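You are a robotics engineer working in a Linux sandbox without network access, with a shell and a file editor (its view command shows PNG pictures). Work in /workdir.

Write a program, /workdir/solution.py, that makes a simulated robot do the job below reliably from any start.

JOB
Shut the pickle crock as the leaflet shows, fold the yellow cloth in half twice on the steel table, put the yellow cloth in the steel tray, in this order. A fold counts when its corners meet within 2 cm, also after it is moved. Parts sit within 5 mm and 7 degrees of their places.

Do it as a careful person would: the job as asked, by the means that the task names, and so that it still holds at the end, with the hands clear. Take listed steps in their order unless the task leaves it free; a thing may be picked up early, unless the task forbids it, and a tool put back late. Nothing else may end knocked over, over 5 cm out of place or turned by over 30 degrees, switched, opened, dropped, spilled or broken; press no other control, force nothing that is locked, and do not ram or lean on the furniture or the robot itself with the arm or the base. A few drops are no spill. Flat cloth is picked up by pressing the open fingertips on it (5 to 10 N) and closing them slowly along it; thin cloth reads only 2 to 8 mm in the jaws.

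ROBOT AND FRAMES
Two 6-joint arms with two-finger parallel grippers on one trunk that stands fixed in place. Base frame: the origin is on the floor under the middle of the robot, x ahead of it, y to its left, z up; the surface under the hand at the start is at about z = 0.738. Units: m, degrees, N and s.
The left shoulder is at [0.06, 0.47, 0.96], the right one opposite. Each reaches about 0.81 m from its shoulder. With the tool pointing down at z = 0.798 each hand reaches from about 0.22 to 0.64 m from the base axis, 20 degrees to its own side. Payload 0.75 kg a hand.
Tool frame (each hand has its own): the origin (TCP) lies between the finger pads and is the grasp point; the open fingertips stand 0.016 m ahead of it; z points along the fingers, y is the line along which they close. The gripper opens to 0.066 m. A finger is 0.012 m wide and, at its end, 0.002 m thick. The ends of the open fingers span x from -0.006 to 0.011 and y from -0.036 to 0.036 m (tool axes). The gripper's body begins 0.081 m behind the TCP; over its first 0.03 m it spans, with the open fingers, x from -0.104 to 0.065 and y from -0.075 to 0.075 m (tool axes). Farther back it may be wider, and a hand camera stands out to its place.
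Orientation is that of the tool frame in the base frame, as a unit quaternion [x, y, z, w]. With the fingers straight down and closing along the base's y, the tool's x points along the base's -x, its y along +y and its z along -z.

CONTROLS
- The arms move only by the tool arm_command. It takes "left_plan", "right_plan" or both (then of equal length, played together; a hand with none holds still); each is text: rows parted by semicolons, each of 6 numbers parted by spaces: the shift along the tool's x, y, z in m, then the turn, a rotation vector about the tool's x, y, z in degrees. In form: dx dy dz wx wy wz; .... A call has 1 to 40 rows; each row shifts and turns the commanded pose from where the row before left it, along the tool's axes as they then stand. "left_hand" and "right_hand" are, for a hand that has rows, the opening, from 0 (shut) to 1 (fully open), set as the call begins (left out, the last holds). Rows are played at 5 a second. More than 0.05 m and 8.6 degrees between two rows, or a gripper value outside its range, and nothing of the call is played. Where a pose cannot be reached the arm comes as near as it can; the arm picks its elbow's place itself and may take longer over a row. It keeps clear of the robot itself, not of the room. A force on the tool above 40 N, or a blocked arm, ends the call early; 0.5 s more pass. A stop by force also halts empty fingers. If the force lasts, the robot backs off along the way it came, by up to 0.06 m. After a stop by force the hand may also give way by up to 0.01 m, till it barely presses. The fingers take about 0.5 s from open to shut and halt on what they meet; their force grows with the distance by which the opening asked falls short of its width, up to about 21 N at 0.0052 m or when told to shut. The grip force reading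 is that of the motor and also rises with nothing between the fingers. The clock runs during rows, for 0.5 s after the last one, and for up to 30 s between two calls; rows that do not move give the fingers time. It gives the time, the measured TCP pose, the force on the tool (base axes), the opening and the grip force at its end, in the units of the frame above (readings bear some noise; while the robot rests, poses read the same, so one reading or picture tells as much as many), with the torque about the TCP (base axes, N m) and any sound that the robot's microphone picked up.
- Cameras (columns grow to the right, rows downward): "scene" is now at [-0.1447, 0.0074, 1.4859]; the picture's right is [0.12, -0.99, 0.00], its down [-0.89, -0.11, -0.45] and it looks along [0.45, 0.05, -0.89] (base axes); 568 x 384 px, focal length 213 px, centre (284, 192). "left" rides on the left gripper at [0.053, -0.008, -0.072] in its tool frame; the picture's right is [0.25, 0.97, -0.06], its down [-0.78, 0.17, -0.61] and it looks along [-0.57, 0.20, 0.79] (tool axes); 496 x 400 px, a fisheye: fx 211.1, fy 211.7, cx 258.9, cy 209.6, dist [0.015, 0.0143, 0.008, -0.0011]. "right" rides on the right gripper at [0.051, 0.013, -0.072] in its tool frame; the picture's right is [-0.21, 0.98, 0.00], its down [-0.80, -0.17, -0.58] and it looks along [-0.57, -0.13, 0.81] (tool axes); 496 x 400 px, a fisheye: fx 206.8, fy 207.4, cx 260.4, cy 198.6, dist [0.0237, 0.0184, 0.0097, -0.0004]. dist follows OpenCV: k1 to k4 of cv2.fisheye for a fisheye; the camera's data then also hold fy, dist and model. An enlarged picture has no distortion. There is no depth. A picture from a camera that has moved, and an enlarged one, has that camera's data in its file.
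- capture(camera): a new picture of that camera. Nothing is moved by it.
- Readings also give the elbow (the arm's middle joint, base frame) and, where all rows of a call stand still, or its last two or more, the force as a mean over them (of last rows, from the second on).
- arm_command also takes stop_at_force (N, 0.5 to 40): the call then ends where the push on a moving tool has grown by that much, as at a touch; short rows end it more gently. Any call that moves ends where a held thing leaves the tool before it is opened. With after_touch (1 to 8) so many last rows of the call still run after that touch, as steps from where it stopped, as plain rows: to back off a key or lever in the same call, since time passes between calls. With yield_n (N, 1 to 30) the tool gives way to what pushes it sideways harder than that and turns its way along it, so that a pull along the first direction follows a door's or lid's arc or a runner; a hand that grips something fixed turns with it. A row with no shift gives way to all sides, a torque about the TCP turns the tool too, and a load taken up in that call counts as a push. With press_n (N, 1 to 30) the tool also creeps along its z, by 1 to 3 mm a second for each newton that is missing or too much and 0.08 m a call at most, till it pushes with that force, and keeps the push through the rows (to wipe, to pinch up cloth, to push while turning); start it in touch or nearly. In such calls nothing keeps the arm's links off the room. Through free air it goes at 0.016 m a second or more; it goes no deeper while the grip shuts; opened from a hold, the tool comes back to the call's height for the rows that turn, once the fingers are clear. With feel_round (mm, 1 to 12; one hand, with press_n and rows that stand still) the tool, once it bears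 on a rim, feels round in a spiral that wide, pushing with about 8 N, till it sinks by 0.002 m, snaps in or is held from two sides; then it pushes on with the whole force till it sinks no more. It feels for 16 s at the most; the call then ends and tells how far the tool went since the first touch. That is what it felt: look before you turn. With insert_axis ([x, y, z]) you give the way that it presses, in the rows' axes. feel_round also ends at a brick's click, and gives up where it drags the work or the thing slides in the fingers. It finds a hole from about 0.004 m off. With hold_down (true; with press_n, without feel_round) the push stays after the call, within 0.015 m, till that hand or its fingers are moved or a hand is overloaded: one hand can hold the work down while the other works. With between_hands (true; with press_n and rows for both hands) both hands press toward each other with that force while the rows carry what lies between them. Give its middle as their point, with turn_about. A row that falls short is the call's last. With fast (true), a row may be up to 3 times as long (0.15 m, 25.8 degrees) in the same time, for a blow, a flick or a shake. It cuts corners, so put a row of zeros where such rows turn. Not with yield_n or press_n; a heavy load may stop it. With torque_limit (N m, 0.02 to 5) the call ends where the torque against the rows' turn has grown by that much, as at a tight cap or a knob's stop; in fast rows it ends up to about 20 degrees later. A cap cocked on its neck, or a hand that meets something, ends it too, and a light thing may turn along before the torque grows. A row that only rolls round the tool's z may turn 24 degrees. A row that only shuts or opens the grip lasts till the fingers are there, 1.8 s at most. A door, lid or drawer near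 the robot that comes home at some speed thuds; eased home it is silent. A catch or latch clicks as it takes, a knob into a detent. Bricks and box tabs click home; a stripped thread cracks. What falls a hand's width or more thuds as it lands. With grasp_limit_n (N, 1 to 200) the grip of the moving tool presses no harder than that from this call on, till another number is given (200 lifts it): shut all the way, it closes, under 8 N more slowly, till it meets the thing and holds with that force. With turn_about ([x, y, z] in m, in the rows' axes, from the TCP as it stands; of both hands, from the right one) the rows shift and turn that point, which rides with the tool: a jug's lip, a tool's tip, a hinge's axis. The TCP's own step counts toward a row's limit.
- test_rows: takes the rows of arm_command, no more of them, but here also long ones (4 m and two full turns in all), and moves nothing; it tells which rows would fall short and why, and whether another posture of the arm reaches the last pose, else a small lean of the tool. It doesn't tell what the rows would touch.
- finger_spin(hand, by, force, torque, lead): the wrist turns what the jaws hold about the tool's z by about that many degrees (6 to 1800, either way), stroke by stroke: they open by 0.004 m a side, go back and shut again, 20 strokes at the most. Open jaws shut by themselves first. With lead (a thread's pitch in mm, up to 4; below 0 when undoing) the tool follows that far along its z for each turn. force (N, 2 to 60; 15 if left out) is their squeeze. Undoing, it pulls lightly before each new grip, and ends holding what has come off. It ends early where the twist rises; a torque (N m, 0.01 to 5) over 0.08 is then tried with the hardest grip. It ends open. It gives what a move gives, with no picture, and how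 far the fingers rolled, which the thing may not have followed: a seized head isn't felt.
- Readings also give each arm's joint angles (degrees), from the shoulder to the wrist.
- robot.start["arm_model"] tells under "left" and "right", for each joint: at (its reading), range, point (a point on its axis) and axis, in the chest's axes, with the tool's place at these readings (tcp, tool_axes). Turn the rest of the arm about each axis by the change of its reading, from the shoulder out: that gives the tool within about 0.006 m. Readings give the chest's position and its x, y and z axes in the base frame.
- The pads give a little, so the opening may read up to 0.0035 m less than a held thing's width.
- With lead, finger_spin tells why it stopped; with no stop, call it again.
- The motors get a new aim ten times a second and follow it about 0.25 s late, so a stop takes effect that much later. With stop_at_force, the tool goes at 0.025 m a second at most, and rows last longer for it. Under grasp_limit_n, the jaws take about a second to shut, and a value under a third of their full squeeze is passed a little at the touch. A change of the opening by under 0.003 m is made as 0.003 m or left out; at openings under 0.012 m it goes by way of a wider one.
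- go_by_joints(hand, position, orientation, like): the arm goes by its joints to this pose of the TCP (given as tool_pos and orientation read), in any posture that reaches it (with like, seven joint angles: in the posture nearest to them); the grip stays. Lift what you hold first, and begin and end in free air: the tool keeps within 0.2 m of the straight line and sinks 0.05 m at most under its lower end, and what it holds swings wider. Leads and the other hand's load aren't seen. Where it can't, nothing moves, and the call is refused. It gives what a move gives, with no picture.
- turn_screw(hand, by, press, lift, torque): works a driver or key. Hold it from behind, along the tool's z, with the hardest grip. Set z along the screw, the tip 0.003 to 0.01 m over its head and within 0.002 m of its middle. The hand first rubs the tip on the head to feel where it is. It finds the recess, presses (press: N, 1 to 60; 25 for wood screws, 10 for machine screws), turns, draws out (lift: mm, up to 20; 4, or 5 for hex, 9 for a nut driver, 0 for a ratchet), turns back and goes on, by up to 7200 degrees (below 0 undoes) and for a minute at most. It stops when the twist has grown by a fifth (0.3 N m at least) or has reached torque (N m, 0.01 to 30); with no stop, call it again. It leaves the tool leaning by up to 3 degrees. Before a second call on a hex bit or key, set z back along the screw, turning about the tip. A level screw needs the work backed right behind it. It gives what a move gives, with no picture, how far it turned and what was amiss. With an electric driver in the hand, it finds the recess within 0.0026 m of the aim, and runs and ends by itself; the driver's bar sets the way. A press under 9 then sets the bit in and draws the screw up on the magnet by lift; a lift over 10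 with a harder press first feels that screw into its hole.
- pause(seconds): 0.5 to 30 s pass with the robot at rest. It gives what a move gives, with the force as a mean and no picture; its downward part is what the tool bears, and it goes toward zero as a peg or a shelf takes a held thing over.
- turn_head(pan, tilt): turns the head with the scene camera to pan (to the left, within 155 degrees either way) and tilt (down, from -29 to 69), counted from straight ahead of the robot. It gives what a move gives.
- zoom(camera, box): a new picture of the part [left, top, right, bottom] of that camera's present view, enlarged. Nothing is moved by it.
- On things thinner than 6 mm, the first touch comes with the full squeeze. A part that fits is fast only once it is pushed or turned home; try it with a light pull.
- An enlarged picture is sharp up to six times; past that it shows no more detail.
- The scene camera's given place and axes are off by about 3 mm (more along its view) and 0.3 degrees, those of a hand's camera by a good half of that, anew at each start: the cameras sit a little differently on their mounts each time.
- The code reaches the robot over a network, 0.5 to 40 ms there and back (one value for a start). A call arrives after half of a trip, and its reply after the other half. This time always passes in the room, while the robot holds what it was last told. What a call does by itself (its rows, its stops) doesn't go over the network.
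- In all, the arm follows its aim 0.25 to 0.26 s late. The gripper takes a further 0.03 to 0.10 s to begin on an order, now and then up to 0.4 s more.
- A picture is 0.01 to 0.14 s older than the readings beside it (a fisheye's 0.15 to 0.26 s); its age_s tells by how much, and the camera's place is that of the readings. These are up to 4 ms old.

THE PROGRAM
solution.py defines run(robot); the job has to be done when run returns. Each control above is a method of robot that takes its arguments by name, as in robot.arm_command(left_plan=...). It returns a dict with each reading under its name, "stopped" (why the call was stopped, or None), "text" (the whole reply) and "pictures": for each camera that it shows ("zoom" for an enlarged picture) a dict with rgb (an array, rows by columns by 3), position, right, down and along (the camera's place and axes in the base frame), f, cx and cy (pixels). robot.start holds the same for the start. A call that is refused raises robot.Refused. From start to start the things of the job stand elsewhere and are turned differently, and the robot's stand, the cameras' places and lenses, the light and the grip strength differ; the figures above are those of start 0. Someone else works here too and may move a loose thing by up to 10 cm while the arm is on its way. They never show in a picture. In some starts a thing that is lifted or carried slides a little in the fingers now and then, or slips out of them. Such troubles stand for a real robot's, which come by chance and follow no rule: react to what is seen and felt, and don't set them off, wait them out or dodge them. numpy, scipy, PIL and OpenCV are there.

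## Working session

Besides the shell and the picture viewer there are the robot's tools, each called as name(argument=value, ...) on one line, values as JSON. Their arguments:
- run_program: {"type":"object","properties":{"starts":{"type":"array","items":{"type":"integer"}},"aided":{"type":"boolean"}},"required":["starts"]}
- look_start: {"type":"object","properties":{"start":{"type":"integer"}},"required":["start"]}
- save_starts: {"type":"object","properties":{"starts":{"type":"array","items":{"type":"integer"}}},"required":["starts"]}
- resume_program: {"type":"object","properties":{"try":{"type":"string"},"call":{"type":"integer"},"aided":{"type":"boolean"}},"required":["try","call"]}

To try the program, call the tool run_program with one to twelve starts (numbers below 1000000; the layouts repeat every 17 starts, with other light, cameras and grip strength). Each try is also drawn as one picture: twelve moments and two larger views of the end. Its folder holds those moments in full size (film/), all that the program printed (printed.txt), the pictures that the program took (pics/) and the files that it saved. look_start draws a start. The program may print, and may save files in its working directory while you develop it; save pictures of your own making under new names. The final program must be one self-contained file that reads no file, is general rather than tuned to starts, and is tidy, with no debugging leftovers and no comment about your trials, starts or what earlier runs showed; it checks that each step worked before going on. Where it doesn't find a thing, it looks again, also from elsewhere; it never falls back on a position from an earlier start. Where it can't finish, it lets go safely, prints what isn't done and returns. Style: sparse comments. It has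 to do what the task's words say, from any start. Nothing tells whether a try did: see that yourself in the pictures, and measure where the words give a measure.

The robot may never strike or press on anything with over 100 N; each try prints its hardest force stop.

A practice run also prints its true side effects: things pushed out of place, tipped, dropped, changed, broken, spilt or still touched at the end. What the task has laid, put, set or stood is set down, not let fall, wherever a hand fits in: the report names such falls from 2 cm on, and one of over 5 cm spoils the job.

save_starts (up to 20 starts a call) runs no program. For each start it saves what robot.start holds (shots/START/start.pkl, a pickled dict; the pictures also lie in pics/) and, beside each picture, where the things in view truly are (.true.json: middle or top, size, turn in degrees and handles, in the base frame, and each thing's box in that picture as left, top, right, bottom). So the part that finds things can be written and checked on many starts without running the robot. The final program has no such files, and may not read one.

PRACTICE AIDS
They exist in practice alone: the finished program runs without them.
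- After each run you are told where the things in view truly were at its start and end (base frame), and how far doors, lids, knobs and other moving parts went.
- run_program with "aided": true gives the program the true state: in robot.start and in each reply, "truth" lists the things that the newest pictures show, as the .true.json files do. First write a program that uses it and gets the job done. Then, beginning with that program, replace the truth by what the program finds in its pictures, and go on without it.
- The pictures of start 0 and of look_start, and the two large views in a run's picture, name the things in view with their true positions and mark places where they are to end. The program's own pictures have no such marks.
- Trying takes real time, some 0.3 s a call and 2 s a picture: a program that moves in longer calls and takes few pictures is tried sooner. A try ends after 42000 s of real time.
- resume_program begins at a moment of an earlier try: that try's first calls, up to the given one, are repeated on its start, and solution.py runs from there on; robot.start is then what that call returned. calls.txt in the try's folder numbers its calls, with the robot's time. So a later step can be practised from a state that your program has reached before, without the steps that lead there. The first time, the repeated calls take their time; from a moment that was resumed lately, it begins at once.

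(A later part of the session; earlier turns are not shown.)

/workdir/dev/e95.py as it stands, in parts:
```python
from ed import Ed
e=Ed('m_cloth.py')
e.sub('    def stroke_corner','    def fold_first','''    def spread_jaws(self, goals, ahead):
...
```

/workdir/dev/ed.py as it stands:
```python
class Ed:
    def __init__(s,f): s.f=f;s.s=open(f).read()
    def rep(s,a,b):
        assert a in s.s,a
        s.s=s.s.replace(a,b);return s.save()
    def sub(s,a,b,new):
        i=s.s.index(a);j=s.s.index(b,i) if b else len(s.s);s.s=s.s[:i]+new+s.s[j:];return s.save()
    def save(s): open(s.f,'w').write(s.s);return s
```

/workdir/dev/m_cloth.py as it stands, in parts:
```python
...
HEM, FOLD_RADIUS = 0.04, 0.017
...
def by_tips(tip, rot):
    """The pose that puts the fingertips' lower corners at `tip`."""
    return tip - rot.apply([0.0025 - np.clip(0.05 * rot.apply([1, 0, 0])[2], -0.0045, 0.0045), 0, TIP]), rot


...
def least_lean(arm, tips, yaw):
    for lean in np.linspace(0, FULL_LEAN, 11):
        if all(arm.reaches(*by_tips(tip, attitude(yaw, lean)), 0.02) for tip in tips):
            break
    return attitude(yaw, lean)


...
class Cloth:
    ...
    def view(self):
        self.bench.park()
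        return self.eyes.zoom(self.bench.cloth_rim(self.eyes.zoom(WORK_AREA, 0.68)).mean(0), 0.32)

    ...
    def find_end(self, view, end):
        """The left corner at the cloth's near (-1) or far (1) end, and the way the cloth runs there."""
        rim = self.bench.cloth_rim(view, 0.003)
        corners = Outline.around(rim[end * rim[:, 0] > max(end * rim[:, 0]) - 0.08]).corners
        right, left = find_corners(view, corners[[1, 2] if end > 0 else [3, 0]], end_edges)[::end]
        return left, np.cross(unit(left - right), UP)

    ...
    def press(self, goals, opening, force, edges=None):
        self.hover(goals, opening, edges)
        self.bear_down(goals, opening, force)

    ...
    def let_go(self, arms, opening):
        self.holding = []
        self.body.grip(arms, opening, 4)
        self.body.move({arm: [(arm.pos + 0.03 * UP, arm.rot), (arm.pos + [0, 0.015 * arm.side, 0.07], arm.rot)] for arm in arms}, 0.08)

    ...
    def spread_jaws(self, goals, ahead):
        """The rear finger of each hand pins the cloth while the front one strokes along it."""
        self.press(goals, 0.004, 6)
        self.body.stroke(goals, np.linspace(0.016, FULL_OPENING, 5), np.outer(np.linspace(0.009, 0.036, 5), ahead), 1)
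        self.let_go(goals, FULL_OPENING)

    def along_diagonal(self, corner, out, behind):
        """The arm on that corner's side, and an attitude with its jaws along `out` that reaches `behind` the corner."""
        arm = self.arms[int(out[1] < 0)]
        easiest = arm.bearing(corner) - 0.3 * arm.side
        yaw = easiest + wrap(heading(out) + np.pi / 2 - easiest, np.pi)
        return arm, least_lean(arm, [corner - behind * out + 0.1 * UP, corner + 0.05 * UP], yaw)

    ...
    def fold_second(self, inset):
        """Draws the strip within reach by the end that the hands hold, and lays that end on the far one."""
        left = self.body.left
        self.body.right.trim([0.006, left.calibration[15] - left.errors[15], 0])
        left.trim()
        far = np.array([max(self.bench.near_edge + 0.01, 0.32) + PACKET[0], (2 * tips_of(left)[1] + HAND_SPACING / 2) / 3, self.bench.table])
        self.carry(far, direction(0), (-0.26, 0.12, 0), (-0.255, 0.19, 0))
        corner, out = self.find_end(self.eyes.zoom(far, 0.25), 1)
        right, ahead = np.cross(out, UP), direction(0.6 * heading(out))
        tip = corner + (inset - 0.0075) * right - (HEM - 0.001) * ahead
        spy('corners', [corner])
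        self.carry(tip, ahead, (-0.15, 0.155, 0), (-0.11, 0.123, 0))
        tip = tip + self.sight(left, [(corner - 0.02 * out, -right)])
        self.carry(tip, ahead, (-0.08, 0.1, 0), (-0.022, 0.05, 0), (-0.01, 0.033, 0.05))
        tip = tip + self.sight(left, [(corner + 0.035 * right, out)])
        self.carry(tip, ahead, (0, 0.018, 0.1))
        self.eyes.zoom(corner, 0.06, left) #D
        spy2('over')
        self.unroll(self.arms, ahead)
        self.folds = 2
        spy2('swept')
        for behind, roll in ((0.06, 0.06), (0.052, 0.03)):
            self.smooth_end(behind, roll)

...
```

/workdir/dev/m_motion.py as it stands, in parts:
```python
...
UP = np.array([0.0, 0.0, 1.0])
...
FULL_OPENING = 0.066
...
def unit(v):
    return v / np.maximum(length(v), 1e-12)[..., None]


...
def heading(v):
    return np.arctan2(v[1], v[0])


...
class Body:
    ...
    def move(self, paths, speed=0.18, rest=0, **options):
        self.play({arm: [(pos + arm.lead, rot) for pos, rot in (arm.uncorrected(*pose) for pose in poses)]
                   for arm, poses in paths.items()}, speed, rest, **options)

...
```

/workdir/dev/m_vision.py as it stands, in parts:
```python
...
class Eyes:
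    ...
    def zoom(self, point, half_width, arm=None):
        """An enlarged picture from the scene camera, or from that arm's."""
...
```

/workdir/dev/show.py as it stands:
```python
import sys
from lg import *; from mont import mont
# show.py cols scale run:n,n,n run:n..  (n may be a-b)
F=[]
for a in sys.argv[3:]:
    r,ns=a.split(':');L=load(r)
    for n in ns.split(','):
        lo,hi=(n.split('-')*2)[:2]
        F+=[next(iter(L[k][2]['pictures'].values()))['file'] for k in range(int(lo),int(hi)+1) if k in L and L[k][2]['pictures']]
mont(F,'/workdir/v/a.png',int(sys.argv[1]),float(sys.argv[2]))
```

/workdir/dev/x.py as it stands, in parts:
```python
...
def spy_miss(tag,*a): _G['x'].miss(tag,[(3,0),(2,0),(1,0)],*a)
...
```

run_program(starts=[3,4,5,6,7,8,9,10,11,12,13,14], aided=true)

```text
start 3: the program ran to its end; ended at 567 s after 385 calls; force stops 0; side effects: none; picture: runs/089_start3/film.png
truly, at the start (base frame, m): wooden disc middle [0.399, 0.475, 0.763], turned 176.0 degrees; stone ring middle [0.506, 0.306, 0.751], turned -91.0 degrees; stone ring middle [0.57, 0.29, 0.751], turned -165.0 degrees; crock lid middle [0.355, 0.323, 0.763], turned -85.0 degrees; yellow cloth middle [0.515, 0.042, 0.735], its own corners [[0.351, 0.224, 0.735], [0.387, -0.171, 0.739], [0.683, -0.141, 0.735], [0.644, 0.254, 0.736]], 100% lying open; steel table top [0.637, 0.058, 0.735], turned -85.0 degrees; cloth tray top [0.548, -0.275, 0.739], turned -81.0 degrees; crock work board middle [0.454, 0.379, 0.739], turned -85.0 degrees; pickle crock middle [0.553, 0.429, 0.792], turned -85.0 degrees; steel tray middle [0.548, -0.275, 0.746], turned -81.0 degrees
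truly, at the end (base frame, m): crock lid middle [0.553, 0.43, 0.855], turned -63.0 degrees; yellow cloth middle [0.557, -0.276, 0.745], its own corners [[0.63, -0.186, 0.741], [0.629, -0.187, 0.749], [0.617, -0.189, 0.75], [0.632, -0.186, 0.739]], 23% lying open; steel table top [0.637, 0.058, 0.735], turned -85.0 degrees; cloth tray top [0.548, -0.275, 0.739], turned -81.0 degrees; pickle crock middle [0.553, 0.429, 0.792], turned -86.0 degrees; crock work board middle [0.454, 0.379, 0.739], turned -85.0 degrees
Trying again: the cloth has bunched in the fingers

start 4: the program ran to its end; ended at 577 s after 378 calls; force stops 0; side effects: none; picture: runs/089_start4/film.png
truly, at the start (base frame, m): wooden disc middle [0.449, 0.383, 0.765], turned -85.0 degrees; stone ring middle [0.465, 0.249, 0.753], turned 122.0 degrees; stone ring middle [0.652, 0.248, 0.751], turned 105.0 degrees; crock lid middle [0.379, 0.274, 0.765], turned -85.0 degrees; yellow cloth middle [0.555, -0.011, 0.737], its own corners [[0.394, 0.175, 0.737], [0.422, -0.221, 0.741], [0.719, -0.196, 0.737], [0.687, 0.2, 0.737]], 100% lying open; steel table top [0.664, 0.012, 0.736], turned -85.0 degrees; cloth tray top [0.581, -0.352, 0.74], turned -100.0 degrees; crock work board middle [0.478, 0.33, 0.74], turned -85.0 degrees; pickle crock middle [0.576, 0.382, 0.794], turned -85.0 degrees
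truly, at the end (base frame, m): crock lid middle [0.578, 0.381, 0.857], turned -62.0 degrees; yellow cloth middle [0.57, -0.357, 0.745], its own corners [[0.671, -0.302, 0.743], [0.674, -0.307, 0.744], [0.673, -0.312, 0.753], [0.669, -0.293, 0.741]], 24% lying open; steel table top [0.664, 0.012, 0.736], turned -85.0 degrees; cloth tray top [0.581, -0.352, 0.74], turned -100.0 degrees; pickle crock middle [0.577, 0.382, 0.794], turned -84.0 degrees; crock work board middle [0.478, 0.33, 0.74], turned -85.0 degrees; steel tray middle [0.581, -0.352, 0.747], turned -100.0 degrees

start 5: the program ran to its end; ended at 501 s after 348 calls; force stops 0; side effects: none; picture: runs/089_start5/film.png
truly, at the start (base frame, m): wooden disc middle [0.353, 0.369, 0.775], turned -75.0 degrees; stone ring middle [0.469, 0.216, 0.763], turned -86.0 degrees; stone ring middle [0.568, 0.213, 0.763], turned -21.0 degrees; crock lid middle [0.326, 0.231, 0.775], turned -86.0 degrees; yellow cloth middle [0.465, -0.062, 0.747], its own corners [[0.312, 0.13, 0.747], [0.324, -0.267, 0.751], [0.622, -0.254, 0.747], [0.606, 0.143, 0.748]], 100% lying open; steel table top [0.605, -0.038, 0.746], turned -86.0 degrees; cloth tray top [0.458, -0.4, 0.75], turned -92.0 degrees; crock work board middle [0.426, 0.285, 0.75], turned -86.0 degrees; pickle crock middle [0.526, 0.334, 0.804], turned -86.0 degrees; pickle crock leaflet middle [0.733, -0.114, 0.879], turned -83.0 degrees
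truly, at the end (base frame, m): crock lid middle [0.527, 0.334, 0.867], turned -61.0 degrees; yellow cloth middle [0.467, -0.409, 0.757], its own corners [[0.558, -0.333, 0.753], [0.556, -0.332, 0.761], [0.548, -0.346, 0.764], [0.56, -0.337, 0.751]], 23% lying open; steel table top [0.605, -0.038, 0.746], turned -86.0 degrees; cloth tray top [0.458, -0.4, 0.75], turned -92.0 degrees; steel tray middle [0.458, -0.4, 0.757], turned -92.0 degrees; pickle crock middle [0.526, 0.334, 0.804], turned -86.0 degrees; crock work board middle [0.426, 0.285, 0.75], turned -86.0 degrees

start 6: the program ran to its end; ended at 534 s after 358 calls; force stops 0; side effects: none; picture: runs/089_start6/film.png
truly, at the start (base frame, m): wooden disc middle [0.354, 0.387, 0.771], turned -78.0 degrees; stone ring middle [0.524, 0.215, 0.76], turned -93.0 degrees; stone ring middle [0.597, 0.224, 0.76], turned -164.0 degrees; crock lid middle [0.369, 0.231, 0.772], turned -84.0 degrees; yellow cloth middle [0.543, -0.055, 0.744], its own corners [[0.38, 0.129, 0.744], [0.412, -0.267, 0.748], [0.709, -0.239, 0.744], [0.676, 0.15, 0.744]], 100% lying open; steel table top [0.655, -0.031, 0.743], turned -84.0 degrees; cloth tray top [0.577, -0.367, 0.747], turned -89.0 degrees; crock work board middle [0.468, 0.287, 0.747], turned -84.0 degrees; pickle crock middle [0.566, 0.339, 0.801], turned -84.0 degrees
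truly, at the end (base frame, m): crock lid middle [0.567, 0.34, 0.864], turned -61.0 degrees; yellow cloth middle [0.593, -0.372, 0.753], its own corners [[0.678, -0.297, 0.75], [0.683, -0.296, 0.751], [0.673, -0.294, 0.754], [0.677, -0.298, 0.748]], 23% lying open; steel table top [0.655, -0.031, 0.743], turned -84.0 degrees; cloth tray top [0.577, -0.367, 0.747], turned -89.0 degrees; pickle crock middle [0.566, 0.339, 0.801], turned -84.0 degrees; steel tray middle [0.577, -0.367, 0.754], turned -89.0 degrees; crock work board middle [0.468, 0.287, 0.747], turned -84.0 degrees

start 7: the program ran to its end; ended at 521 s after 350 calls; force stops 0; side effects: none; picture: runs/089_start7/film.png
truly, at the start (base frame, m): wooden disc middle [0.34, 0.374, 0.763], turned -16.0 degrees; stone ring middle [0.484, 0.213, 0.751], turned -84.0 degrees; stone ring middle [0.572, 0.192, 0.751], turned -179.0 degrees; crock lid middle [0.357, 0.229, 0.763], turned -85.0 degrees; yellow cloth middle [0.496, -0.047, 0.736], its own corners [[0.332, 0.136, 0.736], [0.366, -0.259, 0.739], [0.663, -0.231, 0.736], [0.626, 0.165, 0.736]], 100% lying open; steel table top [0.641, -0.035, 0.735], turned -85.0 degrees; cloth tray top [0.502, -0.391, 0.739], turned -77.0 degrees; crock work board middle [0.456, 0.285, 0.739], turned -85.0 degrees; pickle crock middle [0.555, 0.336, 0.792], turned -85.0 degrees
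truly, at the end (base frame, m): crock lid middle [0.556, 0.335, 0.855], turned -61.0 degrees; yellow cloth middle [0.514, -0.395, 0.744], its own corners [[0.584, -0.31, 0.741], [0.589, -0.308, 0.743], [0.582, -0.302, 0.746], [0.584, -0.31, 0.74]], 23% lying open; steel table top [0.641, -0.035, 0.735], turned -85.0 degrees; cloth tray top [0.502, -0.391, 0.739], turned -77.0 degrees; steel tray middle [0.502, -0.391, 0.746], turned -77.0 degrees; pickle crock middle [0.555, 0.336, 0.792], turned -85.0 degrees; crock work board middle [0.456, 0.285, 0.739], turned -85.0 degrees

start 8: the program ran to its end; ended at 585 s after 391 calls; force stops 0; side effects: none; picture: runs/089_start8/film.png
truly, at the start (base frame, m): wooden disc middle [0.459, 0.389, 0.765], turned -90.0 degrees; stone ring middle [0.471, 0.257, 0.752], turned 86.0 degrees; stone ring middle [0.642, 0.259, 0.752], turned 176.0 degrees; crock lid middle [0.379, 0.287, 0.764], turned -90.0 degrees; yellow cloth middle [0.495, -0.011, 0.737], its own corners [[0.352, 0.189, 0.737], [0.342, -0.207, 0.74], [0.64, -0.211, 0.737], [0.647, 0.186, 0.737]], 100% lying open; steel table top [0.638, -0.001, 0.736], turned -90.0 degrees; cloth tray top [0.502, -0.33, 0.74], turned -88.0 degrees; steel tray middle [0.502, -0.33, 0.747], turned -88.0 degrees; crock work board middle [0.483, 0.334, 0.74], turned -90.0 degrees; pickle crock middle [0.586, 0.376, 0.793], turned -90.0 degrees
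truly, at the end (base frame, m): crock lid middle [0.587, 0.376, 0.856], turned -71.0 degrees; yellow cloth middle [0.51, -0.34, 0.746], its own corners [[0.599, -0.265, 0.743], [0.598, -0.265, 0.749], [0.591, -0.275, 0.752], [0.599, -0.268, 0.741]], 24% lying open; steel table top [0.638, -0.001, 0.736], turned -90.0 degrees; cloth tray top [0.502, -0.33, 0.74], turned -88.0 degrees; crock work board middle [0.483, 0.334, 0.74], turned -90.0 degrees; pickle crock middle [0.586, 0.376, 0.793], turned -90.0 degrees; steel tray middle [0.502, -0.33, 0.747], turned -88.0 degrees
Trying again: the wooden disc has moved

start 9: the program ran to its end; ended at 604 s after 388 calls; force stops 0; side effects: none; picture: runs/089_start9/film.png
truly, at the start (base frame, m): wooden disc middle [0.426, 0.297, 0.767], turned -110.0 degrees; stone ring middle [0.441, 0.129, 0.755], turned -9.0 degrees; stone ring middle [0.627, 0.124, 0.751], turned 57.0 degrees; crock lid middle [0.338, 0.17, 0.767], turned -95.0 degrees; yellow cloth middle [0.425, -0.126, 0.739], its own corners [[0.296, 0.083, 0.739], [0.258, -0.312, 0.743], [0.555, -0.337, 0.739], [0.59, 0.059, 0.74]], 100% lying open; steel table top [0.569, -0.141, 0.738], turned -95.0 degrees; cloth tray top [0.423, -0.456, 0.742], turned -94.0 degrees; crock work board middle [0.446, 0.207, 0.742], turned -95.0 degrees; pickle crock middle [0.552, 0.239, 0.796], turned -95.0 degrees; steel tray middle [0.423, -0.456, 0.749], turned -94.0 degrees; pickle crock leaflet middle [0.761, -0.095, 0.871], turned -95.0 degrees
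truly, at the end (base frame, m): crock lid middle [0.557, 0.235, 0.859], turned -57.0 degrees; yellow cloth middle [0.416, -0.47, 0.747], its own corners [[0.507, -0.402, 0.745], [0.514, -0.402, 0.752], [0.502, -0.411, 0.755], [0.506, -0.403, 0.743]], 25% lying open; steel table top [0.569, -0.141, 0.738], turned -95.0 degrees; cloth tray top [0.423, -0.456, 0.742], turned -94.0 degrees; steel tray middle [0.423, -0.456, 0.749], turned -94.0 degrees
Trying again: the hand cannot get at the stone ring

start 10: the program ran to its end; ended at 510 s after 345 calls; force stops 0; side effects: none; picture: runs/089_start10/film.png
truly, at the start (base frame, m): wooden disc middle [0.352, 0.491, 0.768], turned -148.0 degrees; stone ring middle [0.457, 0.341, 0.756], turned -83.0 degrees; stone ring middle [0.591, 0.335, 0.755], turned -127.0 degrees; crock lid middle [0.313, 0.35, 0.768], turned -83.0 degrees; yellow cloth middle [0.447, 0.067, 0.74], its own corners [[0.281, 0.248, 0.74], [0.319, -0.146, 0.744], [0.615, -0.114, 0.74], [0.574, 0.281, 0.741]], 100% lying open; steel table top [0.603, 0.094, 0.74], turned -83.0 degrees; cloth tray top [0.457, -0.294, 0.743], turned -89.0 degrees; pickle crock middle [0.508, 0.462, 0.797], turned -83.0 degrees; crock work board middle [0.411, 0.408, 0.743], turned -83.0 degrees; steel tray middle [0.457, -0.294, 0.75], turned -89.0 degrees
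truly, at the end (base frame, m): crock lid middle [0.508, 0.462, 0.86], turned -59.0 degrees; yellow cloth middle [0.455, -0.287, 0.75], its own corners [[0.544, -0.21, 0.746], [0.539, -0.211, 0.754], [0.535, -0.223, 0.758], [0.546, -0.21, 0.744]], 25% lying open; steel table top [0.603, 0.094, 0.74], turned -83.0 degrees; cloth tray top [0.457, -0.294, 0.743], turned -89.0 degrees; pickle crock middle [0.508, 0.462, 0.797], turned -83.0 degrees; crock work board middle [0.411, 0.408, 0.743], turned -83.0 degrees; steel tray middle [0.457, -0.294, 0.75], turned -89.0 degrees

start 11: the program ran to its end; ended at 540 s after 355 calls; force stops 0; side effects: none; picture: runs/089_start11/film.png
truly, at the start (base frame, m): wooden disc middle [0.419, 0.402, 0.776], turned -52.0 degrees; stone ring middle [0.464, 0.201, 0.764], turned -52.0 degrees; stone ring middle [0.698, 0.21, 0.756], turned 47.0 degrees; crock lid middle [0.37, 0.258, 0.776], turned -94.0 degrees; yellow cloth middle [0.448, -0.043, 0.749], its own corners [[0.315, 0.163, 0.749], [0.285, -0.232, 0.752], [0.582, -0.251, 0.749], [0.609, 0.146, 0.749]], 100% lying open; steel table top [0.607, -0.048, 0.748], turned -94.0 degrees; cloth tray top [0.466, -0.378, 0.752], turned -105.0 degrees; steel tray middle [0.466, -0.378, 0.759], turned -105.0 degrees; crock work board middle [0.477, 0.297, 0.752], turned -94.0 degrees
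truly, at the end (base frame, m): crock lid middle [0.583, 0.332, 0.868], turned -75.0 degrees; yellow cloth middle [0.461, -0.375, 0.758], its own corners [[0.57, -0.333, 0.754], [0.576, -0.336, 0.76], [0.566, -0.341, 0.762], [0.569, -0.335, 0.753]], 25% lying open; steel table top [0.607, -0.048, 0.748], turned -94.0 degrees; cloth tray top [0.466, -0.378, 0.752], turned -105.0 degrees; steel tray middle [0.466, -0.378, 0.759], turned -105.0 degrees; crock work board middle [0.477, 0.297, 0.752], turned -94.0 degrees; pickle crock middle [0.583, 0.332, 0.805], turned -94.0 degrees

start 12: the program ran to its end; ended at 529 s after 359 calls; force stops 0; side effects: none; picture: runs/089_start12/film.png
truly, at the start (base frame, m): wooden disc middle [0.475, 0.447, 0.778], turned -96.0 degrees; stone ring middle [0.501, 0.3, 0.766], turned -44.0 degrees; stone ring middle [0.732, 0.301, 0.758], turned 173.0 degrees; crock lid middle [0.385, 0.355, 0.778], turned -96.0 degrees; yellow cloth middle [0.446, 0.055, 0.75], its own corners [[0.313, 0.261, 0.75], [0.285, -0.135, 0.754], [0.582, -0.153, 0.75], [0.607, 0.244, 0.751]], 100% lying open; steel table top [0.61, 0.04, 0.75], turned -96.0 degrees; cloth tray top [0.449, -0.284, 0.754], turned -106.0 degrees; crock work board middle [0.493, 0.39, 0.754], turned -96.0 degrees; steel tray middle [0.449, -0.284, 0.761], turned -106.0 degrees; pickle crock middle [0.6, 0.421, 0.807], turned -96.0 degrees
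truly, at the end (base frame, m): crock lid middle [0.601, 0.42, 0.87], turned -82.0 degrees; yellow cloth middle [0.433, -0.291, 0.761], its own corners [[0.542, -0.251, 0.756], [0.545, -0.249, 0.766], [0.535, -0.246, 0.761], [0.544, -0.254, 0.754]], 25% lying open; steel table top [0.61, 0.04, 0.75], turned -96.0 degrees; cloth tray top [0.449, -0.284, 0.754], turned -106.0 degrees; crock work board middle [0.493, 0.39, 0.754], turned -96.0 degrees; pickle crock middle [0.6, 0.421, 0.807], turned -96.0 degrees; steel tray middle [0.449, -0.284, 0.761], turned -106.0 degrees

start 13: the program ran to its end; ended at 594 s after 406 calls; force stops 0; side effects: none; picture: runs/089_start13/film.png
truly, at the start (base frame, m): wooden disc middle [0.327, 0.364, 0.776], turned 174.0 degrees; stone ring middle [0.47, 0.175, 0.764], turned 171.0 degrees; stone ring middle [0.6, 0.15, 0.756], turned -88.0 degrees; crock lid middle [0.292, 0.224, 0.776], turned -88.0 degrees; yellow cloth middle [0.404, -0.069, 0.748], its own corners [[0.25, 0.122, 0.748], [0.263, -0.275, 0.752], [0.561, -0.261, 0.748], [0.544, 0.136, 0.748]], 100% lying open; steel table top [0.562, -0.053, 0.747], turned -88.0 degrees; cloth tray top [0.453, -0.405, 0.751], turned -96.0 degrees; crock work board middle [0.394, 0.275, 0.751], turned -88.0 degrees; pickle crock middle [0.495, 0.321, 0.805], turned -88.0 degrees
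truly, at the end (base frame, m): crock lid middle [0.494, 0.321, 0.868], turned -61.0 degrees; yellow cloth middle [0.451, -0.411, 0.757], its own corners [[0.549, -0.349, 0.753], [0.552, -0.349, 0.755], [0.537, -0.351, 0.758], [0.55, -0.351, 0.752]], 24% lying open; steel table top [0.562, -0.053, 0.747], turned -88.0 degrees; cloth tray top [0.453, -0.405, 0.751], turned -96.0 degrees; steel tray middle [0.453, -0.405, 0.758], turned -96.0 degrees; pickle crock middle [0.495, 0.321, 0.805], turned -88.0 degrees; crock work board middle [0.394, 0.275, 0.751], turned -88.0 degrees
Trying again: the cloth has bunched in the fingers
Trying again: the cloth has bunched in the fingers

start 14: the program ran to its end; ended at 597 s after 402 calls; force stops 0; side effects: none; picture: runs/089_start14/film.png
truly, at the start (base frame, m): wooden disc middle [0.376, 0.424, 0.762], turned -57.0 degrees; stone ring middle [0.636, 0.227, 0.742], turned 176.0 degrees; stone ring middle [0.467, 0.24, 0.75], turned 176.0 degrees; crock lid middle [0.315, 0.282, 0.762], turned -93.0 degrees; yellow cloth middle [0.383, -0.01, 0.734], its own corners [[0.251, 0.197, 0.734], [0.22, -0.198, 0.738], [0.517, -0.218, 0.734], [0.545, 0.178, 0.735]], 100% lying open; steel table top [0.558, -0.02, 0.734], turned -93.0 degrees; cloth tray top [0.372, -0.345, 0.737], turned -84.0 degrees; pickle crock middle [0.527, 0.359, 0.791], turned -93.0 degrees; crock work board middle [0.422, 0.323, 0.737], turned -93.0 degrees; steel tray middle [0.372, -0.345, 0.744], turned -84.0 degrees; pickle crock leaflet middle [0.743, -0.065, 0.866], turned -84.0 degrees
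truly, at the end (base frame, m): crock lid middle [0.527, 0.359, 0.854], turned -69.0 degrees; yellow cloth middle [0.386, -0.354, 0.744], its own corners [[0.472, -0.271, 0.74], [0.469, -0.272, 0.743], [0.457, -0.281, 0.744], [0.472, -0.271, 0.738]], 22% lying open; steel table top [0.558, -0.02, 0.734], turned -93.0 degrees; cloth tray top [0.372, -0.345, 0.737], turned -84.0 degrees; steel tray middle [0.372, -0.345, 0.744], turned -84.0 degrees; pickle crock middle [0.527, 0.359, 0.791], turned -93.0 degrees; crock work board middle [0.422, 0.323, 0.737], turned -93.0 degrees
Trying again: the cloth has bunched in the fingers
```

```bash
cd /workdir/dev && ./d3 089 3 4 5 6 7 8 9 10 11 12 13 14
```

```text
== 3 strip [2 -2 0] [-390 14 0] [-390 17 5] c [-3 4] trim [-5 1] [2 0] pinch [5.9 4.6] [20 8] 
  220 SETBACK the cloth has bunched in the fingers strip [2 -2 0] [-384 15 0] [-384 17 6] c [-1 4] trim [-7 0] [4 0] pinch [3.8 3.5] [21 10] lifted [4 23 -7] [-3 25 -3] c [2 2] seen [0 -1] 1 seen [0 0] 1 
  274 over [-45 -17 16] swept [-34 10 20] [-10 14 20] ironed [-13 14 13] [0 14 9] ironed [-13 -13 9] [-14 0 8] 
  322 FOLD2 [2 -3] [-13 13] [0 14] [3 8 9 0] 0.27 max 22 24 trim [0 2] pinch [4.2] [8] out -14 0.73 
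  385 TRAY [2 0] [-13 -3] [-1 -1] [6 14 15 4] 0.23 max 15 19 [9 -1] 0
== 4 strip [3 -4 1] [-391 14 1] [-390 18 6] c [-1 2] trim [-6 0] [6 0] pinch [2.9 3.9] [18 11] lifted [-2 17 -2] [2 15 30] c [5 4] seen [0 0] 1 seen [2 0] 1 
  264 over [-37 -15 19] swept [-21 8 22] [3 4 5] ironed [-4 8 11] [2 4 5] ironed [-8 -5 12] [-3 3 4] 
  309 FOLD2 [3 -3] [-5 8] [3 3] [3 4 12 1] 0.27 max 14 17 trim [1 5] pinch [5.] [6] out -19 0.66 
  378 TRAY [-2 9] [2 -10] [3 -5] [7 8 17 5] 0.24 max 19 23 [-11 -5] 0
== 5 strip [-2 -6 3] [-329 9 1] [-331 11 8] c [-2 3] trim [-3 2] [-3 0] pinch [4.2 4.6] [21 16] lifted [-11 14 -4] [-10 15 4] c [4 3] seen [0 -2] 1 seen [1 0] 1 
  241 over [-41 -20 19] swept [-21 -1 21] [-8 3 20] ironed [-14 0 15] [-2 2 11] ironed [-14 -2 13] [-2 2 11] 
  287 FOLD2 [3 -5] [-14 -1] [-2 2] [3 11 13 1] 0.26 max 17 21 out 200 0.69 trim [0 0] pinch [4.2] [9] out -11 0.66 
  348 TRAY [2 -4] [-10 -13] [-2 1] [7 15 18 5] 0.23 max 16 20 [9 -9] 0
== 6 strip [-3 -7 1] [-344 6 1] [-344 6 5] c [-1 -1] trim [0 3] [1 0] pinch [3.7 4.4] [17 13] lifted [-2 19 -2] [-3 19 19] c [4 6] seen [0 0] 1 seen [-4 0] 1 
  243 over [-42 -17 20] swept [-18 6 24] [1 5 15] ironed [-6 8 8] [4 7 5] ironed [-7 10 6] [3 8 3] 
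  291 FOLD2 [0 -6] [-7 10] [3 8] [3 3 6 1] 0.26 max 17 18 trim [0 3] pinch [4.1] [11] out -20 0.73 
  358 TRAY [-1 -1] [-5 3] [5 1] [7 8 11 5] 0.23 max 10 11 [16 -5] 0
== 7 strip [1 -3 1] [-354 12 1] [-353 14 5] c [-2 3] trim [-1 4] [-3 0] pinch [3.2 4.8] [16 17] lifted [0 16 0] [4 10 33] c [5 1] seen [0 -2] 1 seen [-2 0] 1 
  241 over [-44 -16 21] swept [-14 6 26] [8 -4 2] ironed [-1 9 10] [8 -3 3] ironed [-2 13 12] [8 2 4] 
  289 FOLD2 [1 -3] [-1 13] [8 2] [2 4 12 1] 0.26 max 16 20 trim [-1 3] pinch [4.8] [14] out -18 0.92 
  350 TRAY [0 0] [-2 8] [5 2] [6 8 11 5] 0.23 max 9 10 [12 -4] 0
== 8 strip [2 -5 1] [-353 -3 1] [-353 0 7] c [-1 2] trim [-5 4] [-1 0] pinch [4.2 4.1] [23 15] lifted [-2 17 -4] [-5 19 3] c [5 5] seen [0 -5] 1 seen [2 0] 1 
  267 over [-41 -22 20] swept [-19 -1 21] [-9 2 19] ironed [-9 1 14] [-1 2 11] ironed [-7 -2 10] [0 2 9] 
  318 FOLD2 [1 -4] [-7 -2] [0 2] [2 9 10 1] 0.26 max 8 12 out 198 0.98 trim [0 0] pinch [6.2] [13] out -14 0.99 
  391 TRAY [0 -3] [-8 -10] [-1 0] [7 13 16 5] 0.24 max 13 16 [8 -10] 0
== 9 strip [1 -2 1] [-392 -8 1] [-390 0 7] c [-1 8] trim [1 6] [5 0] pinch [3.5 3.5] [28 16] lifted [0 15 -3] [-1 17 5] c [10 1] seen [0 -3] 1 seen [-6 0] 1 
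  272 over [-40 -25 23] swept [-14 -3 24] [-2 3 21] ironed [-4 -3 14] [6 4 11] ironed [-3 -1 12] [5 6 8] 
  320 FOLD2 [-1 -2] [-3 -1] [5 6] [3 8 12 1] 0.26 max 11 12 out 198 0.78 trim [0 0] pinch [4.6] [14] out -12 0.76 
  388 TRAY [-1 -1] [-5 -9] [7 0] [7 14 17 5] 0.25 max 15 15 [-7 -14] 0
== 10 strip [3 -6 1] [-391 19 1] [-392 22 8] c [0 5] trim [0 6] [-3 0] pinch [4.6 4.2] [12 24] lifted [-4 15 -2] [-10 17 7] c [3 7] seen [0 -6] 1 seen [0 0] 1 
  242 over [-47 -21 18] swept [-24 1 22] [-10 4 18] ironed [-13 0 16] [-5 4 11] ironed [-12 0 15] [-5 5 10] 
  289 FOLD2 [2 -3] [-12 1] [-5 5] [3 10 15 1] 0.26 max 15 20 out 199 0.49 trim [0 -3] pinch [6.8] [10] out -19 0.52 
  345 TRAY [2 0] [-9 -13] [-5 -1] [7 15 19 5] 0.25 max 17 22 [-2 7] 0
== 11 strip [3 -7 1] [-392 23 1] [-392 28 7] c [0 5] trim [-5 -1] [-5 0] pinch [3.2 9.6] [17 16] lifted [4 11 3] [-3 18 2] c [5 0] seen [0 -1] 1 seen [2 0] 1 
  250 over [-44 -19 20] swept [-16 -4 13] [-10 -1 29] ironed [-2 -3 9] [7 2 9] ironed [-1 -2 8] [7 1 7] 
  296 FOLD2 [2 -6] [-1 -2] [7 1] [2 7 8 1] 0.26 max 9 10 out 193 0.82 trim [0 -1] pinch [7.2] [13] out -28 0.79 
  355 TRAY [-1 -2] [-4 -8] [6 -3] [6 12 14 5] 0.25 max 11 12 [-5 3] 0
== 12 strip [4 -7 0] [-393 11 0] [-394 17 7] c [1 6] trim [-6 7] [11 0] pinch [4.3 4.1] [16 15] lifted [0 8 7] [-7 18 1] c [1 6] seen [1 -5] 1 seen [5 1] 1 
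  252 over [-48 -20 18] swept [-12 0 8] [-3 5 18] ironed [-10 2 5] [3 4 13] ironed [-2 -8 6] [-4 5 11] 
  296 FOLD2 [5 -5] [-8 2] [5 4] [2 11 6 0] 0.26 max 15 16 out 195 0.55 trim [1 4] pinch [3.5] [6] out -11 0.61 
  359 TRAY [2 -3] [-7 5] [3 2] [6 16 11 4] 0.25 max 12 14 [-16 -7] 0
== 13 strip [3 -3 1] [-393 -2 1] [-394 0 7] c [-1 2] trim [0 5] [1 0] pinch [10.7 4.1] [22 18] 
  216 SETBACK the cloth has bunched in the fingers strip [3 -3 1] [-375 -9 13] [-386 1 20] c [-4 12] trim [9 3] [-4 0] pinch [10. 3.8] [26 19] 
  250 SETBACK the cloth has bunched in the fingers strip [3 -3 1] [-374 -13 12] [-388 0 17] c [-7 15] trim [11 4] [-5 0] pinch [8.3 3.7] [24 15] lifted [-14 5 4] [-17 18 12] c [3 3] seen [0 -3] 1 seen [-1 0] 1 
  294 over [-44 -22 17] swept [-22 -10 7] [-4 -2 15] ironed [-17 -5 6] [0 2 5] ironed [-16 -2 6] [0 6 3] 
  339 FOLD2 [2 -2] [-16 -3] [0 6] [3 3 6 1] 0.26 max 18 19 out 200 0.69 trim [0 1] pinch [4.6] [13] out -17 0.69 
  406 TRAY [1 -2] [-12 -2] [3 0] [6 8 11 5] 0.24 max 15 15 [-2 -6] 0
== 14 strip [1 -3 1] [-360 -12 1] [-358 -9 5] c [1 2] trim [-6 9] [2 0] pinch [12. 6.] [20 13] 
  234 SETBACK the cloth has bunched in the fingers strip [1 -3 1] [-358 -16 1] [-358 -10 4] c [2 5] trim [-4 9] [5 1] pinch [4.5 6.5] [20 12] lifted [-7 19 -3] [-14 21 6] c [6 3] seen [0 -7] 1 seen [2 0] 1 
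  284 over [-35 -32 18] swept [-20 -3 23] [-3 2 12] ironed [-5 -3 10] [-3 3 6] ironed [-9 2 7] [-4 4 5] 
  333 FOLD2 [2 -3] [-9 2] [-4 4] [3 5 7 1] 0.25 max 12 13 out 194 0.93 trim [0 1] pinch [7.3] [9] out -13 0.95 
  402 TRAY [0 0] [-15 -10] [-3 -1] [7 10 11 5] 0.22 max 18 19 [14 -9] 0
```

```bash
cd /workdir/dev; cat crop.py; cat tg.sh; cat st.py; cat lg.py; ls ../runs/089_start10/ ../runs/089_start10/film; grep -n "" ../runs/089_start10/dbg.txt | tail -22
```

```text
import sys
from lg import *
# crop.py cols half_m px run:n,n ...   (crop of the picture of call n round the true corner C2)
cols,half,px=int(sys.argv[1]),float(sys.argv[2]),int(sys.argv[3]);I=[]
for a in sys.argv[4:]:
    r,ns=a.split(':');L=load(r)
    for n in map(int,ns.split(',')):
        rep=L[n][2];p=next(iter(rep['pictures'].values()))
        C=np.array([t for t in rep['truth'] if t['name']=='yellow cloth'][0]['own_corners'])
        d=C[[1,2]].mean(0)-[0,half*.5,0]-p['position'];z=d@p['along']
        u,v=p['cx']+p['f']*(d@p['right'])/z,p['cy']+p['f']*(d@p['down'])/z;h=p['f']*half/z
        I.append(Image.open(p['file']).convert('RGB').crop((int(u-h),int(v-h),int(u+h),int(v+h))).resize((px,px),Image.BICUBIC))
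W=Image.new('RGB',(cols*(px+2),-(-len(I)//cols)*(px+2)))
for k,i in enumerate(I): W.paste(i,(k%cols*(px+2),k//cols*(px+2)))
W.save('/workdir/v/a.png')
# tg.sh 'tags regex' cols scale RUN starts...   (N = last n pictures of each, H = first h)
t=$1;c=$2;sc=$3;r=$4;shift 4;A=""
for s in $@; do A="$A ${r}_start$s:$(grep -E " ($t)" ../runs/${r}_start$s/dbg.txt | cut -d' ' -f1|head -${H:-99}|tail -${N:-$c}|paste -sd,)"; done
python show.py $c $sc $A
# st.py RUN start:call ...  -> states.py (bench state + commanded poses) for resumed runs
import sys,base64,os
from lg import *
G={'dbg':lambda *a:0}
exec(''.join(open(f'm_{m}.py').read() for m in 'motion vision scene'.split()),G)
from scipy.spatial.transform import Rotation as Rot
class Replay:
    def __init__(s,L,d):
        s.L=L;s.n=0;s.start=L[0][2]
        for c,p in s.start['pictures'].items(): p['rgb']=np.array(Image.open(f'/workdir/shots/{d}/pics/000_{c}.png').convert('RGB'))
    def __getattr__(s,name):
        def call(**kw):
            s.n+=1;assert s.L[s.n][0]==name,(s.n,name);q=s.L[s.n][2]
            for p in q['pictures'].values(): p['rgb']=np.array(Image.open(p['file']).convert('RGB'))
            return q
        return call
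S={}
for a in sys.argv[2:]:
    st,ns=a.split(':');r=f'{sys.argv[1]}_start{st}';L=load(r);cf=f'/tmp/st_{r}.pkl'
    if not os.path.exists(cf):
        B=G['Bench'](Replay(L,st));B.survey()
        pickle.dump(({k:v for k,v in vars(B).items() if k not in('body','eyes')},[a.calibration for a in B.body.arms]),open(cf,'wb'))
    ns=list(map(int,ns.split(',')));rd=lambda q,h:(np.array(q[h+'_tool_pos']),Rot.from_quat(q[h+'_orientation']))
    aim={h:rd(L[0][2],h) for h in('left','right')}
    for n in range(1,max(ns)+1):
        name,kw,q=L[n]
        for h in aim:
            if h+'_plan' in kw and name=='arm_command':
                for row in kw[h+'_plan'].split(';'):
                    v=np.array(row.split(),float);p,R=aim[h];aim[h]=p+R.apply(v[:3]),R*Rot.from_rotvec(v[3:],degrees=True)
                if q['stopped'] or f'{h} hand out of reach' in q['text']: aim[h]=rd(q,h)
        if n in ns:
            assert name=='arm_command',(a,n,name,[k for k in range(n-6,n+6) if L[k][0]=='arm_command'])
            S[q['clock']]=(int(st),pickle.load(open(cf,'rb')),[(p,R.as_quat()) for p,R in aim.values()],L[0][2]['arm_model'],L[0][2]['truth'])
open('states.py','w').write('_STATES=%r\n'%base64.b64encode(pickle.dumps(S)))
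import pickle,glob,json,numpy as np
from PIL import Image
def rundir(r):
    r=str(r)
    if '_' in r: a,b=r.split('_'); return sorted(glob.glob(f'/workdir/runs/{int(a):03d}_*{b}'),key=len)[0]
    return sorted(glob.glob(f'/workdir/runs/{int(r):03d}_*'))[0]
def load(r):
    L={};f=open(rundir(r)+'/log.pkl','rb')
    files=sorted(glob.glob(rundir(r)+'/pics/*.png'),key=lambda p:int(p.split('/')[-1].split('_')[0]))
    files=[p for p in files if not p.split('/')[-1].startswith('000')]
    while 1:
        try: n,name,kw,q=pickle.load(f)
        except EOFError: return L
        if n>0 and name!='note':
            for c,p in q['pictures'].items():
                p['file']=files.pop(0) if files else None
        L[n]=(name,kw,q)
def pic(L,n):
    p=dict(next(iter(L[n][2]['pictures'].values())))
    p['rgb']=np.array(Image.open(p['file']).convert('RGB'));return p
../runs/089_start10/:
calls.txt
dbg.txt
film
film.png
log.pkl
pics
printed.txt
solution.py

../runs/089_start10/film:
00_0s.png
01_17s.png
02_44s.png
03_73s.png
04_99s.png
05_130s.png
06_163s.png
07_208s.png
08_259s.png
09_339s.png
10_423s.png
11_510s.png
53:239 seen [0 0] 1
54:242 over 1 T [-47 -21  18] [ 3 -6  1] [-51  -3  16] [-58   0  25]
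55:250 swept 2 T [-13 -11  54] [ 3 -5  1] [-24   1  22] [-10   4  18]
56:268 ironed -3 T [-34   1  59] [ 2 -5  1] [-13   0  16] [-5  4 11] 2
57:285 ironed -2 T [-24 -14  58] [ 2 -3  1] [-12   0  15] [-5  5 10] 2
58:288 look [429  18] [192 150] 4.1 [2 2 1 5]
59:289 state [518  93   3] [ 2 -3  1] [-12   1  15] [-5  5 10] 2
60:289 FOLD2 [ 2 -3] [-12   1] [-5  5] [ 3 10 15  1] 0.26 max 15 20
61:294 out 272 0.51
62:294 look [429  18] [192 150] 4.1 [2 2 2 5]
63:299 press 3 z0 r1
64:307 out 199 0.49
65:307 look [445 -52] [193 150] 1.7 [1 2 2 5]
66:307 slid [ 2 -3] [-12   1] [-5  4] [ 3 10 15  1] 0.26 max 15 20 [-8 14] 1
67:310 trim [ 0 -3]
68:319 press 8 z-0 r-1
69:330 STOP stopped in row 1 (right hand): the held thing left the tool; the commanded pose is now the measured one
70:334 pinch [6.8] [10]
71:335 grasp [531  -3   3] [ 2 -3  1] [-15  -4  14] [-6  5 10]
72:337 lag [-1  5 -5]
73:345 out -19 0.52
74:345 TRAY [2 0] [ -9 -13] [-5 -1] [ 7 15 19  5] 0.25 max 17 22 [-2  7] 0
```

```bash
cd /workdir/dev && cat t38.py && cat show.py && sed -n '/class Eyes/,$p' m_vision.py
```

```text
def main(x):
    c=x.c
    persist(c.fold,8);spy_miss('FOLD2')
import sys
from lg import *; from mont import mont
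# show.py cols scale run:n,n,n run:n..  (n may be a-b)
F=[]
for a in sys.argv[3:]:
    r,ns=a.split(':');L=load(r)
    for n in ns.split(','):
        lo,hi=(n.split('-')*2)[:2]
        F+=[next(iter(L[k][2]['pictures'].values()))['file'] for k in range(int(lo),int(hi)+1) if k in L and L[k][2]['pictures']]
mont(F,'/workdir/v/a.png',int(sys.argv[1]),float(sys.argv[2]))
class Eyes:
    """Takes pictures of places given in the base frame."""

    def __init__(self, robot, body):
        self.robot = robot
        self.scene = View(robot.start["pictures"]["scene"])
        self.riding = {}
        for arm in body.arms:
            view = self.riding[arm] = View(robot.start["pictures"][arm.name])
            view.pos, view.axes = arm.rot.inv().apply(view.pos - arm.pos), arm.rot.inv().as_matrix() @ view.axes

    def capture(self, camera):
        return View(self.robot.capture(camera=camera)["pictures"][camera])

    def turn_head(self, pan, tilt):
        self.robot.turn_head(pan=pan, tilt=tilt)
        self.robot.pause(seconds=0.5)
        self.scene = self.capture("scene")

    def zoom(self, point, half_width, arm=None):
        """An enlarged picture from the scene camera, or from that arm's."""
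        camera = self.riding[arm] if arm else self.scene
        point = arm.rot.inv().apply(point - arm.pos) if arm else point
        distance = length(point - camera.pos) if arm else (point - camera.pos) @ camera.axes[:, 2]
        half = np.minimum(camera.focal * half_width / distance * [1, 1 if arm else 0.676], camera.size / 2)
        middle = np.clip(camera.pixel(point), half, camera.size - half)
        reply = self.robot.zoom(camera=arm.name if arm else "scene", box=[int(v) for v in (*middle - half, *middle + half)])
        view = View(reply["pictures"]["zoom"], distance)
        if arm:
            view.correct(arm.reading[0], arm.error_basis(*arm.reading) @ arm.errors)
        return view


def sample(image, pixels):
    return ndi.map_coordinates(image, [pixels[..., 1], pixels[..., 0]], order=1, mode="nearest")


def polygon_edge(corners, count=30):
    """Points and tangents along a polygon that runs counter-clockwise."""
    sides = np.roll(corners, -1, 0) - corners
    share = np.linspace(0.06, 0.94, count)[None, :, None]
    return (corners[:, None] + share * sides[:, None]).reshape(-1, 3), np.repeat(unit(sides), count, 0)


def round_edge(view, foot, axis, profile, hole=False, count=60):
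    """The outline of a turned shape, or of a bore, given as circles of (radius, height)."""
    angle = np.linspace(0, 2 * np.pi, count, endpoint=False)[:, None]
    first = unit(np.cross([0, 1, 0], axis))
    out = np.cos(angle) * first + np.sin(angle) * np.cross(axis, first)
    (radii, heights), eye, sign = np.transpose(profile), view.pos - foot, -1 if hole else 1
    best = (sign * (radii - (out @ eye)[:, None]) / (eye @ axis - heights)).argmax(1)
    return foot + radii[best, None] * out + heights[best, None] * axis, sign * np.cross(axis, out)


def edge_normals(view, points, tangents):
    at = view.pixel(points)
    along = unit(view.pixel(points + 1e-4 * tangents) - at)
    return at, along[..., ::-1] * [-1, 1]


def find_edges(view, points, tangents, kind, reach):
    """For each model point the strongest fall of a map across the edge: pixels, normals, validity."""
    at, normal = edge_normals(view, points, tangents)
    steps = np.arange(-reach - 1, reach + 2.0)
    line = at[:, None] + steps[None, :, None] * normal[:, None]
    profile = sample(getattr(view, "light" if kind == "line" else kind), line)
    fall = profile[:, :-2] - profile[:, 2:]
    fall = abs(fall) if kind == "line" else fall
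    best = fall.argmax(1)
    good = (best > 0) & (best < 2 * reach)
    best = np.clip(best, 1, 2 * reach - 1)
    a, b, c = (fall[np.arange(len(best)), best + k] for k in (-1, 0, 1))
    hit = at + (best - reach + np.clip(0.5 * (a - c) / (a - 2 * b + c - 1e-9), -1, 1))[:, None] * normal
    good &= (b > LEAST_STEP[kind]) & view.shows(hit) & (sample(view.dark, hit + 4 * normal) < 0.5)
    return hit, normal, good


def edge_misses(view, points, found):
    hit, normal, good = found
    return ((view.pixel(points) - hit) * normal).sum(1)[good]


def robust(miss, scale):
    return np.sign(miss) * np.sqrt(np.log1p((miss / scale) ** 2))


def fit_edges(views, model, guess, spread, reaches=(10, 6, 3, 3), start=None):
    """Fits model(x, view) -> [(points, tangents, map)]; returns x and the share of points that agree."""
    guess, spread = np.array(guess, float), np.array(spread, float)
    x = guess if start is None else start
    for reach in reaches:
        found = [[find_edges(v, *edge, reach) for edge in model(x, v)] for v in views]

        def misses(x):
            return np.concatenate([edge_misses(v, edge[0], f) for v, fs in zip(views, found)
                                   for edge, f in zip(model(x, v), fs)])

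        scaled = least_squares(lambda s: np.r_[robust(misses(guess + s * spread), reach / 4), s],
                               (x - guess) / spread, max_nfev=10).x
        x = guess + scaled * spread
    return x, np.sum(abs(misses(x)) < reach / 2) / sum(len(f[2]) for fs in found for f in fs)


def find_rectangle(view, centre, span, size, signed, avoid):
    """The best place and yaw for a level rectangle's outline near `centre`."""
    cell, best = 0.003, (-np.inf, None, None)
    half = np.round(np.array(size[:2]) / cell / 2).astype(int)
    light = ndi.grey_closing(view.light, 9) if signed else view.light
    for yaw in np.radians(np.arange(-45, 45.1, 1.5)):
        points = grid(centre, yaw, *span, cell)
        pixels = view.pixel(points)
        top = sample(light, pixels)
        plain = view.shows(pixels) & (sample(avoid, pixels) < 0.5)
        score = 0
        for axis in (0, 1):
            slope = np.gradient(top, axis=axis) * plain
            for side in (-1, 1):
                edge = np.clip(-side * slope, -0.03, 0.03) if signed else np.minimum(abs(slope), 0.08)
                edge = ndi.uniform_filter1d(edge, int(1.8 * half[1 - axis]), 1 - axis, mode="constant")
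                edge = ndi.shift(edge, -side * half[axis] * np.eye(2)[axis], order=0)
                score = score + np.sqrt(np.maximum(ndi.maximum_filter1d(edge, 3, axis) + 0.3 * edge, 0))
        at = np.unravel_index(score.argmax(), score.shape)
        if score[at] > best[0]:
            best = (score[at], points[at], yaw)
    return best[1:]
```

```bash
cd /workdir/dev && python - <<'E'
from ed import Ed
e=Ed('m_cloth.py')
e.rep("tip = corner + (inset - 0.0075) * right - (HEM - 0.001) * ahead","tip = corner + (inset - 0.008) * right - (HEM - 0.004) * ahead")
E
python st.py 089 10:286 5:284 4:306 14:330 && cat > r20.py <<'E'
def close(x,corner):
    a=x.b.left
    rot=least_lean(a,[corner+[-0.02,0.05,.06]],-0.9)
    x.b.move({a:[by_tips(corner+[-0.06,0.12,.2],rot),by_tips(corner+[-0.02,0.05,.05],rot)]},rest=3,opening=FULL_OPENING)
    x.B.eyes.zoom(corner+[-.02,-.025,.005],.06,a);spy_miss('close')
def main(x):
    c=x.c;c.folds=2
    corner,ahead=c.find_end(c.view(),1);right=np.cross(ahead,UP)
    close(x,corner)
    out=unit(ahead-right)
    arm,rot=c.along_diagonal(corner,out,.06)
    c.spread_jaws({arm:by_tips(corner-.056*out,Rot.from_rotvec(.04*np.cross(out,UP))*rot)},out)
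    close(x,corner)
    rot=least_lean(arm,[corner+.05*UP],heading(out)-np.pi/2)
    c.press({arm:by_tips(corner-.022*out+.003*UP,rot)},.004,18);c.let_go([arm],.004)
    close(x,corner)
E
./mk r20.py
```

```text
(no output)
```

resume_program(try="089_start10", call=286, aided=true)

```text
start 10: the program ran to its end; ended at 488 s after 39 calls; force stops 0; side effects: none; picture: runs/090_start10/film.png
truly, at the start (base frame, m): wooden disc middle [0.352, 0.491, 0.768], turned -148.0 degrees; stone ring middle [0.457, 0.341, 0.756], turned -83.0 degrees; stone ring middle [0.591, 0.335, 0.755], turned -127.0 degrees; crock lid middle [0.313, 0.35, 0.768], turned -83.0 degrees; yellow cloth middle [0.447, 0.067, 0.74], its own corners [[0.281, 0.248, 0.74], [0.319, -0.146, 0.744], [0.615, -0.114, 0.74], [0.574, 0.281, 0.741]], 100% lying open; steel table top [0.603, 0.094, 0.74], turned -83.0 degrees; cloth tray top [0.457, -0.294, 0.743], turned -89.0 degrees; pickle crock middle [0.508, 0.462, 0.797], turned -83.0 degrees; crock work board middle [0.411, 0.408, 0.743], turned -83.0 degrees; steel tray middle [0.457, -0.294, 0.75], turned -89.0 degrees
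truly, at the end (base frame, m): crock lid middle [0.508, 0.462, 0.86], turned -59.0 degrees; yellow cloth middle [0.417, 0.023, 0.744], its own corners [[0.499, 0.108, 0.742], [0.493, 0.112, 0.749], [0.487, 0.108, 0.754], [0.501, 0.105, 0.74]], 26% lying open; steel table top [0.603, 0.094, 0.74], turned -83.0 degrees; cloth tray top [0.457, -0.294, 0.743], turned -89.0 degrees; crock work board middle [0.411, 0.408, 0.743], turned -83.0 degrees; pickle crock leaflet middle [0.798, 0.184, 0.872], turned -85.0 degrees; pickle crock middle [0.508, 0.462, 0.797], turned -83.0 degrees; steel tray middle [0.457, -0.294, 0.75], turned -89.0 degrees
```

resume_program(try="089_start5", call=284, aided=true)

```text
start 5: the program ran to its end; ended at 467 s after 34 calls; force stops 0; side effects: none; picture: runs/091_start5/film.png
truly, at the start (base frame, m): wooden disc middle [0.353, 0.369, 0.775], turned -75.0 degrees; stone ring middle [0.469, 0.216, 0.763], turned -86.0 degrees; stone ring middle [0.568, 0.213, 0.763], turned -21.0 degrees; crock lid middle [0.326, 0.231, 0.775], turned -86.0 degrees; yellow cloth middle [0.465, -0.062, 0.747], its own corners [[0.312, 0.13, 0.747], [0.324, -0.267, 0.751], [0.622, -0.254, 0.747], [0.606, 0.143, 0.748]], 100% lying open; steel table top [0.605, -0.038, 0.746], turned -86.0 degrees; cloth tray top [0.458, -0.4, 0.75], turned -92.0 degrees; crock work board middle [0.426, 0.285, 0.75], turned -86.0 degrees; pickle crock middle [0.526, 0.334, 0.804], turned -86.0 degrees; pickle crock leaflet middle [0.733, -0.114, 0.879], turned -83.0 degrees
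truly, at the end (base frame, m): crock lid middle [0.527, 0.334, 0.867], turned -61.0 degrees; yellow cloth middle [0.42, -0.002, 0.751], its own corners [[0.505, 0.079, 0.749], [0.503, 0.081, 0.757], [0.496, 0.082, 0.759], [0.508, 0.075, 0.747]], 26% lying open; steel table top [0.605, -0.038, 0.746], turned -86.0 degrees; cloth tray top [0.458, -0.4, 0.75], turned -92.0 degrees; crock work board middle [0.426, 0.285, 0.75], turned -86.0 degrees; pickle crock middle [0.526, 0.334, 0.804], turned -86.0 degrees; pickle crock leaflet middle [0.733, -0.114, 0.879], turned -83.0 degrees; steel tray middle [0.458, -0.4, 0.757], turned -92.0 degrees; spice stand leaflet middle [0.742, 0.192, 0.539], turned -86.0 degrees
```

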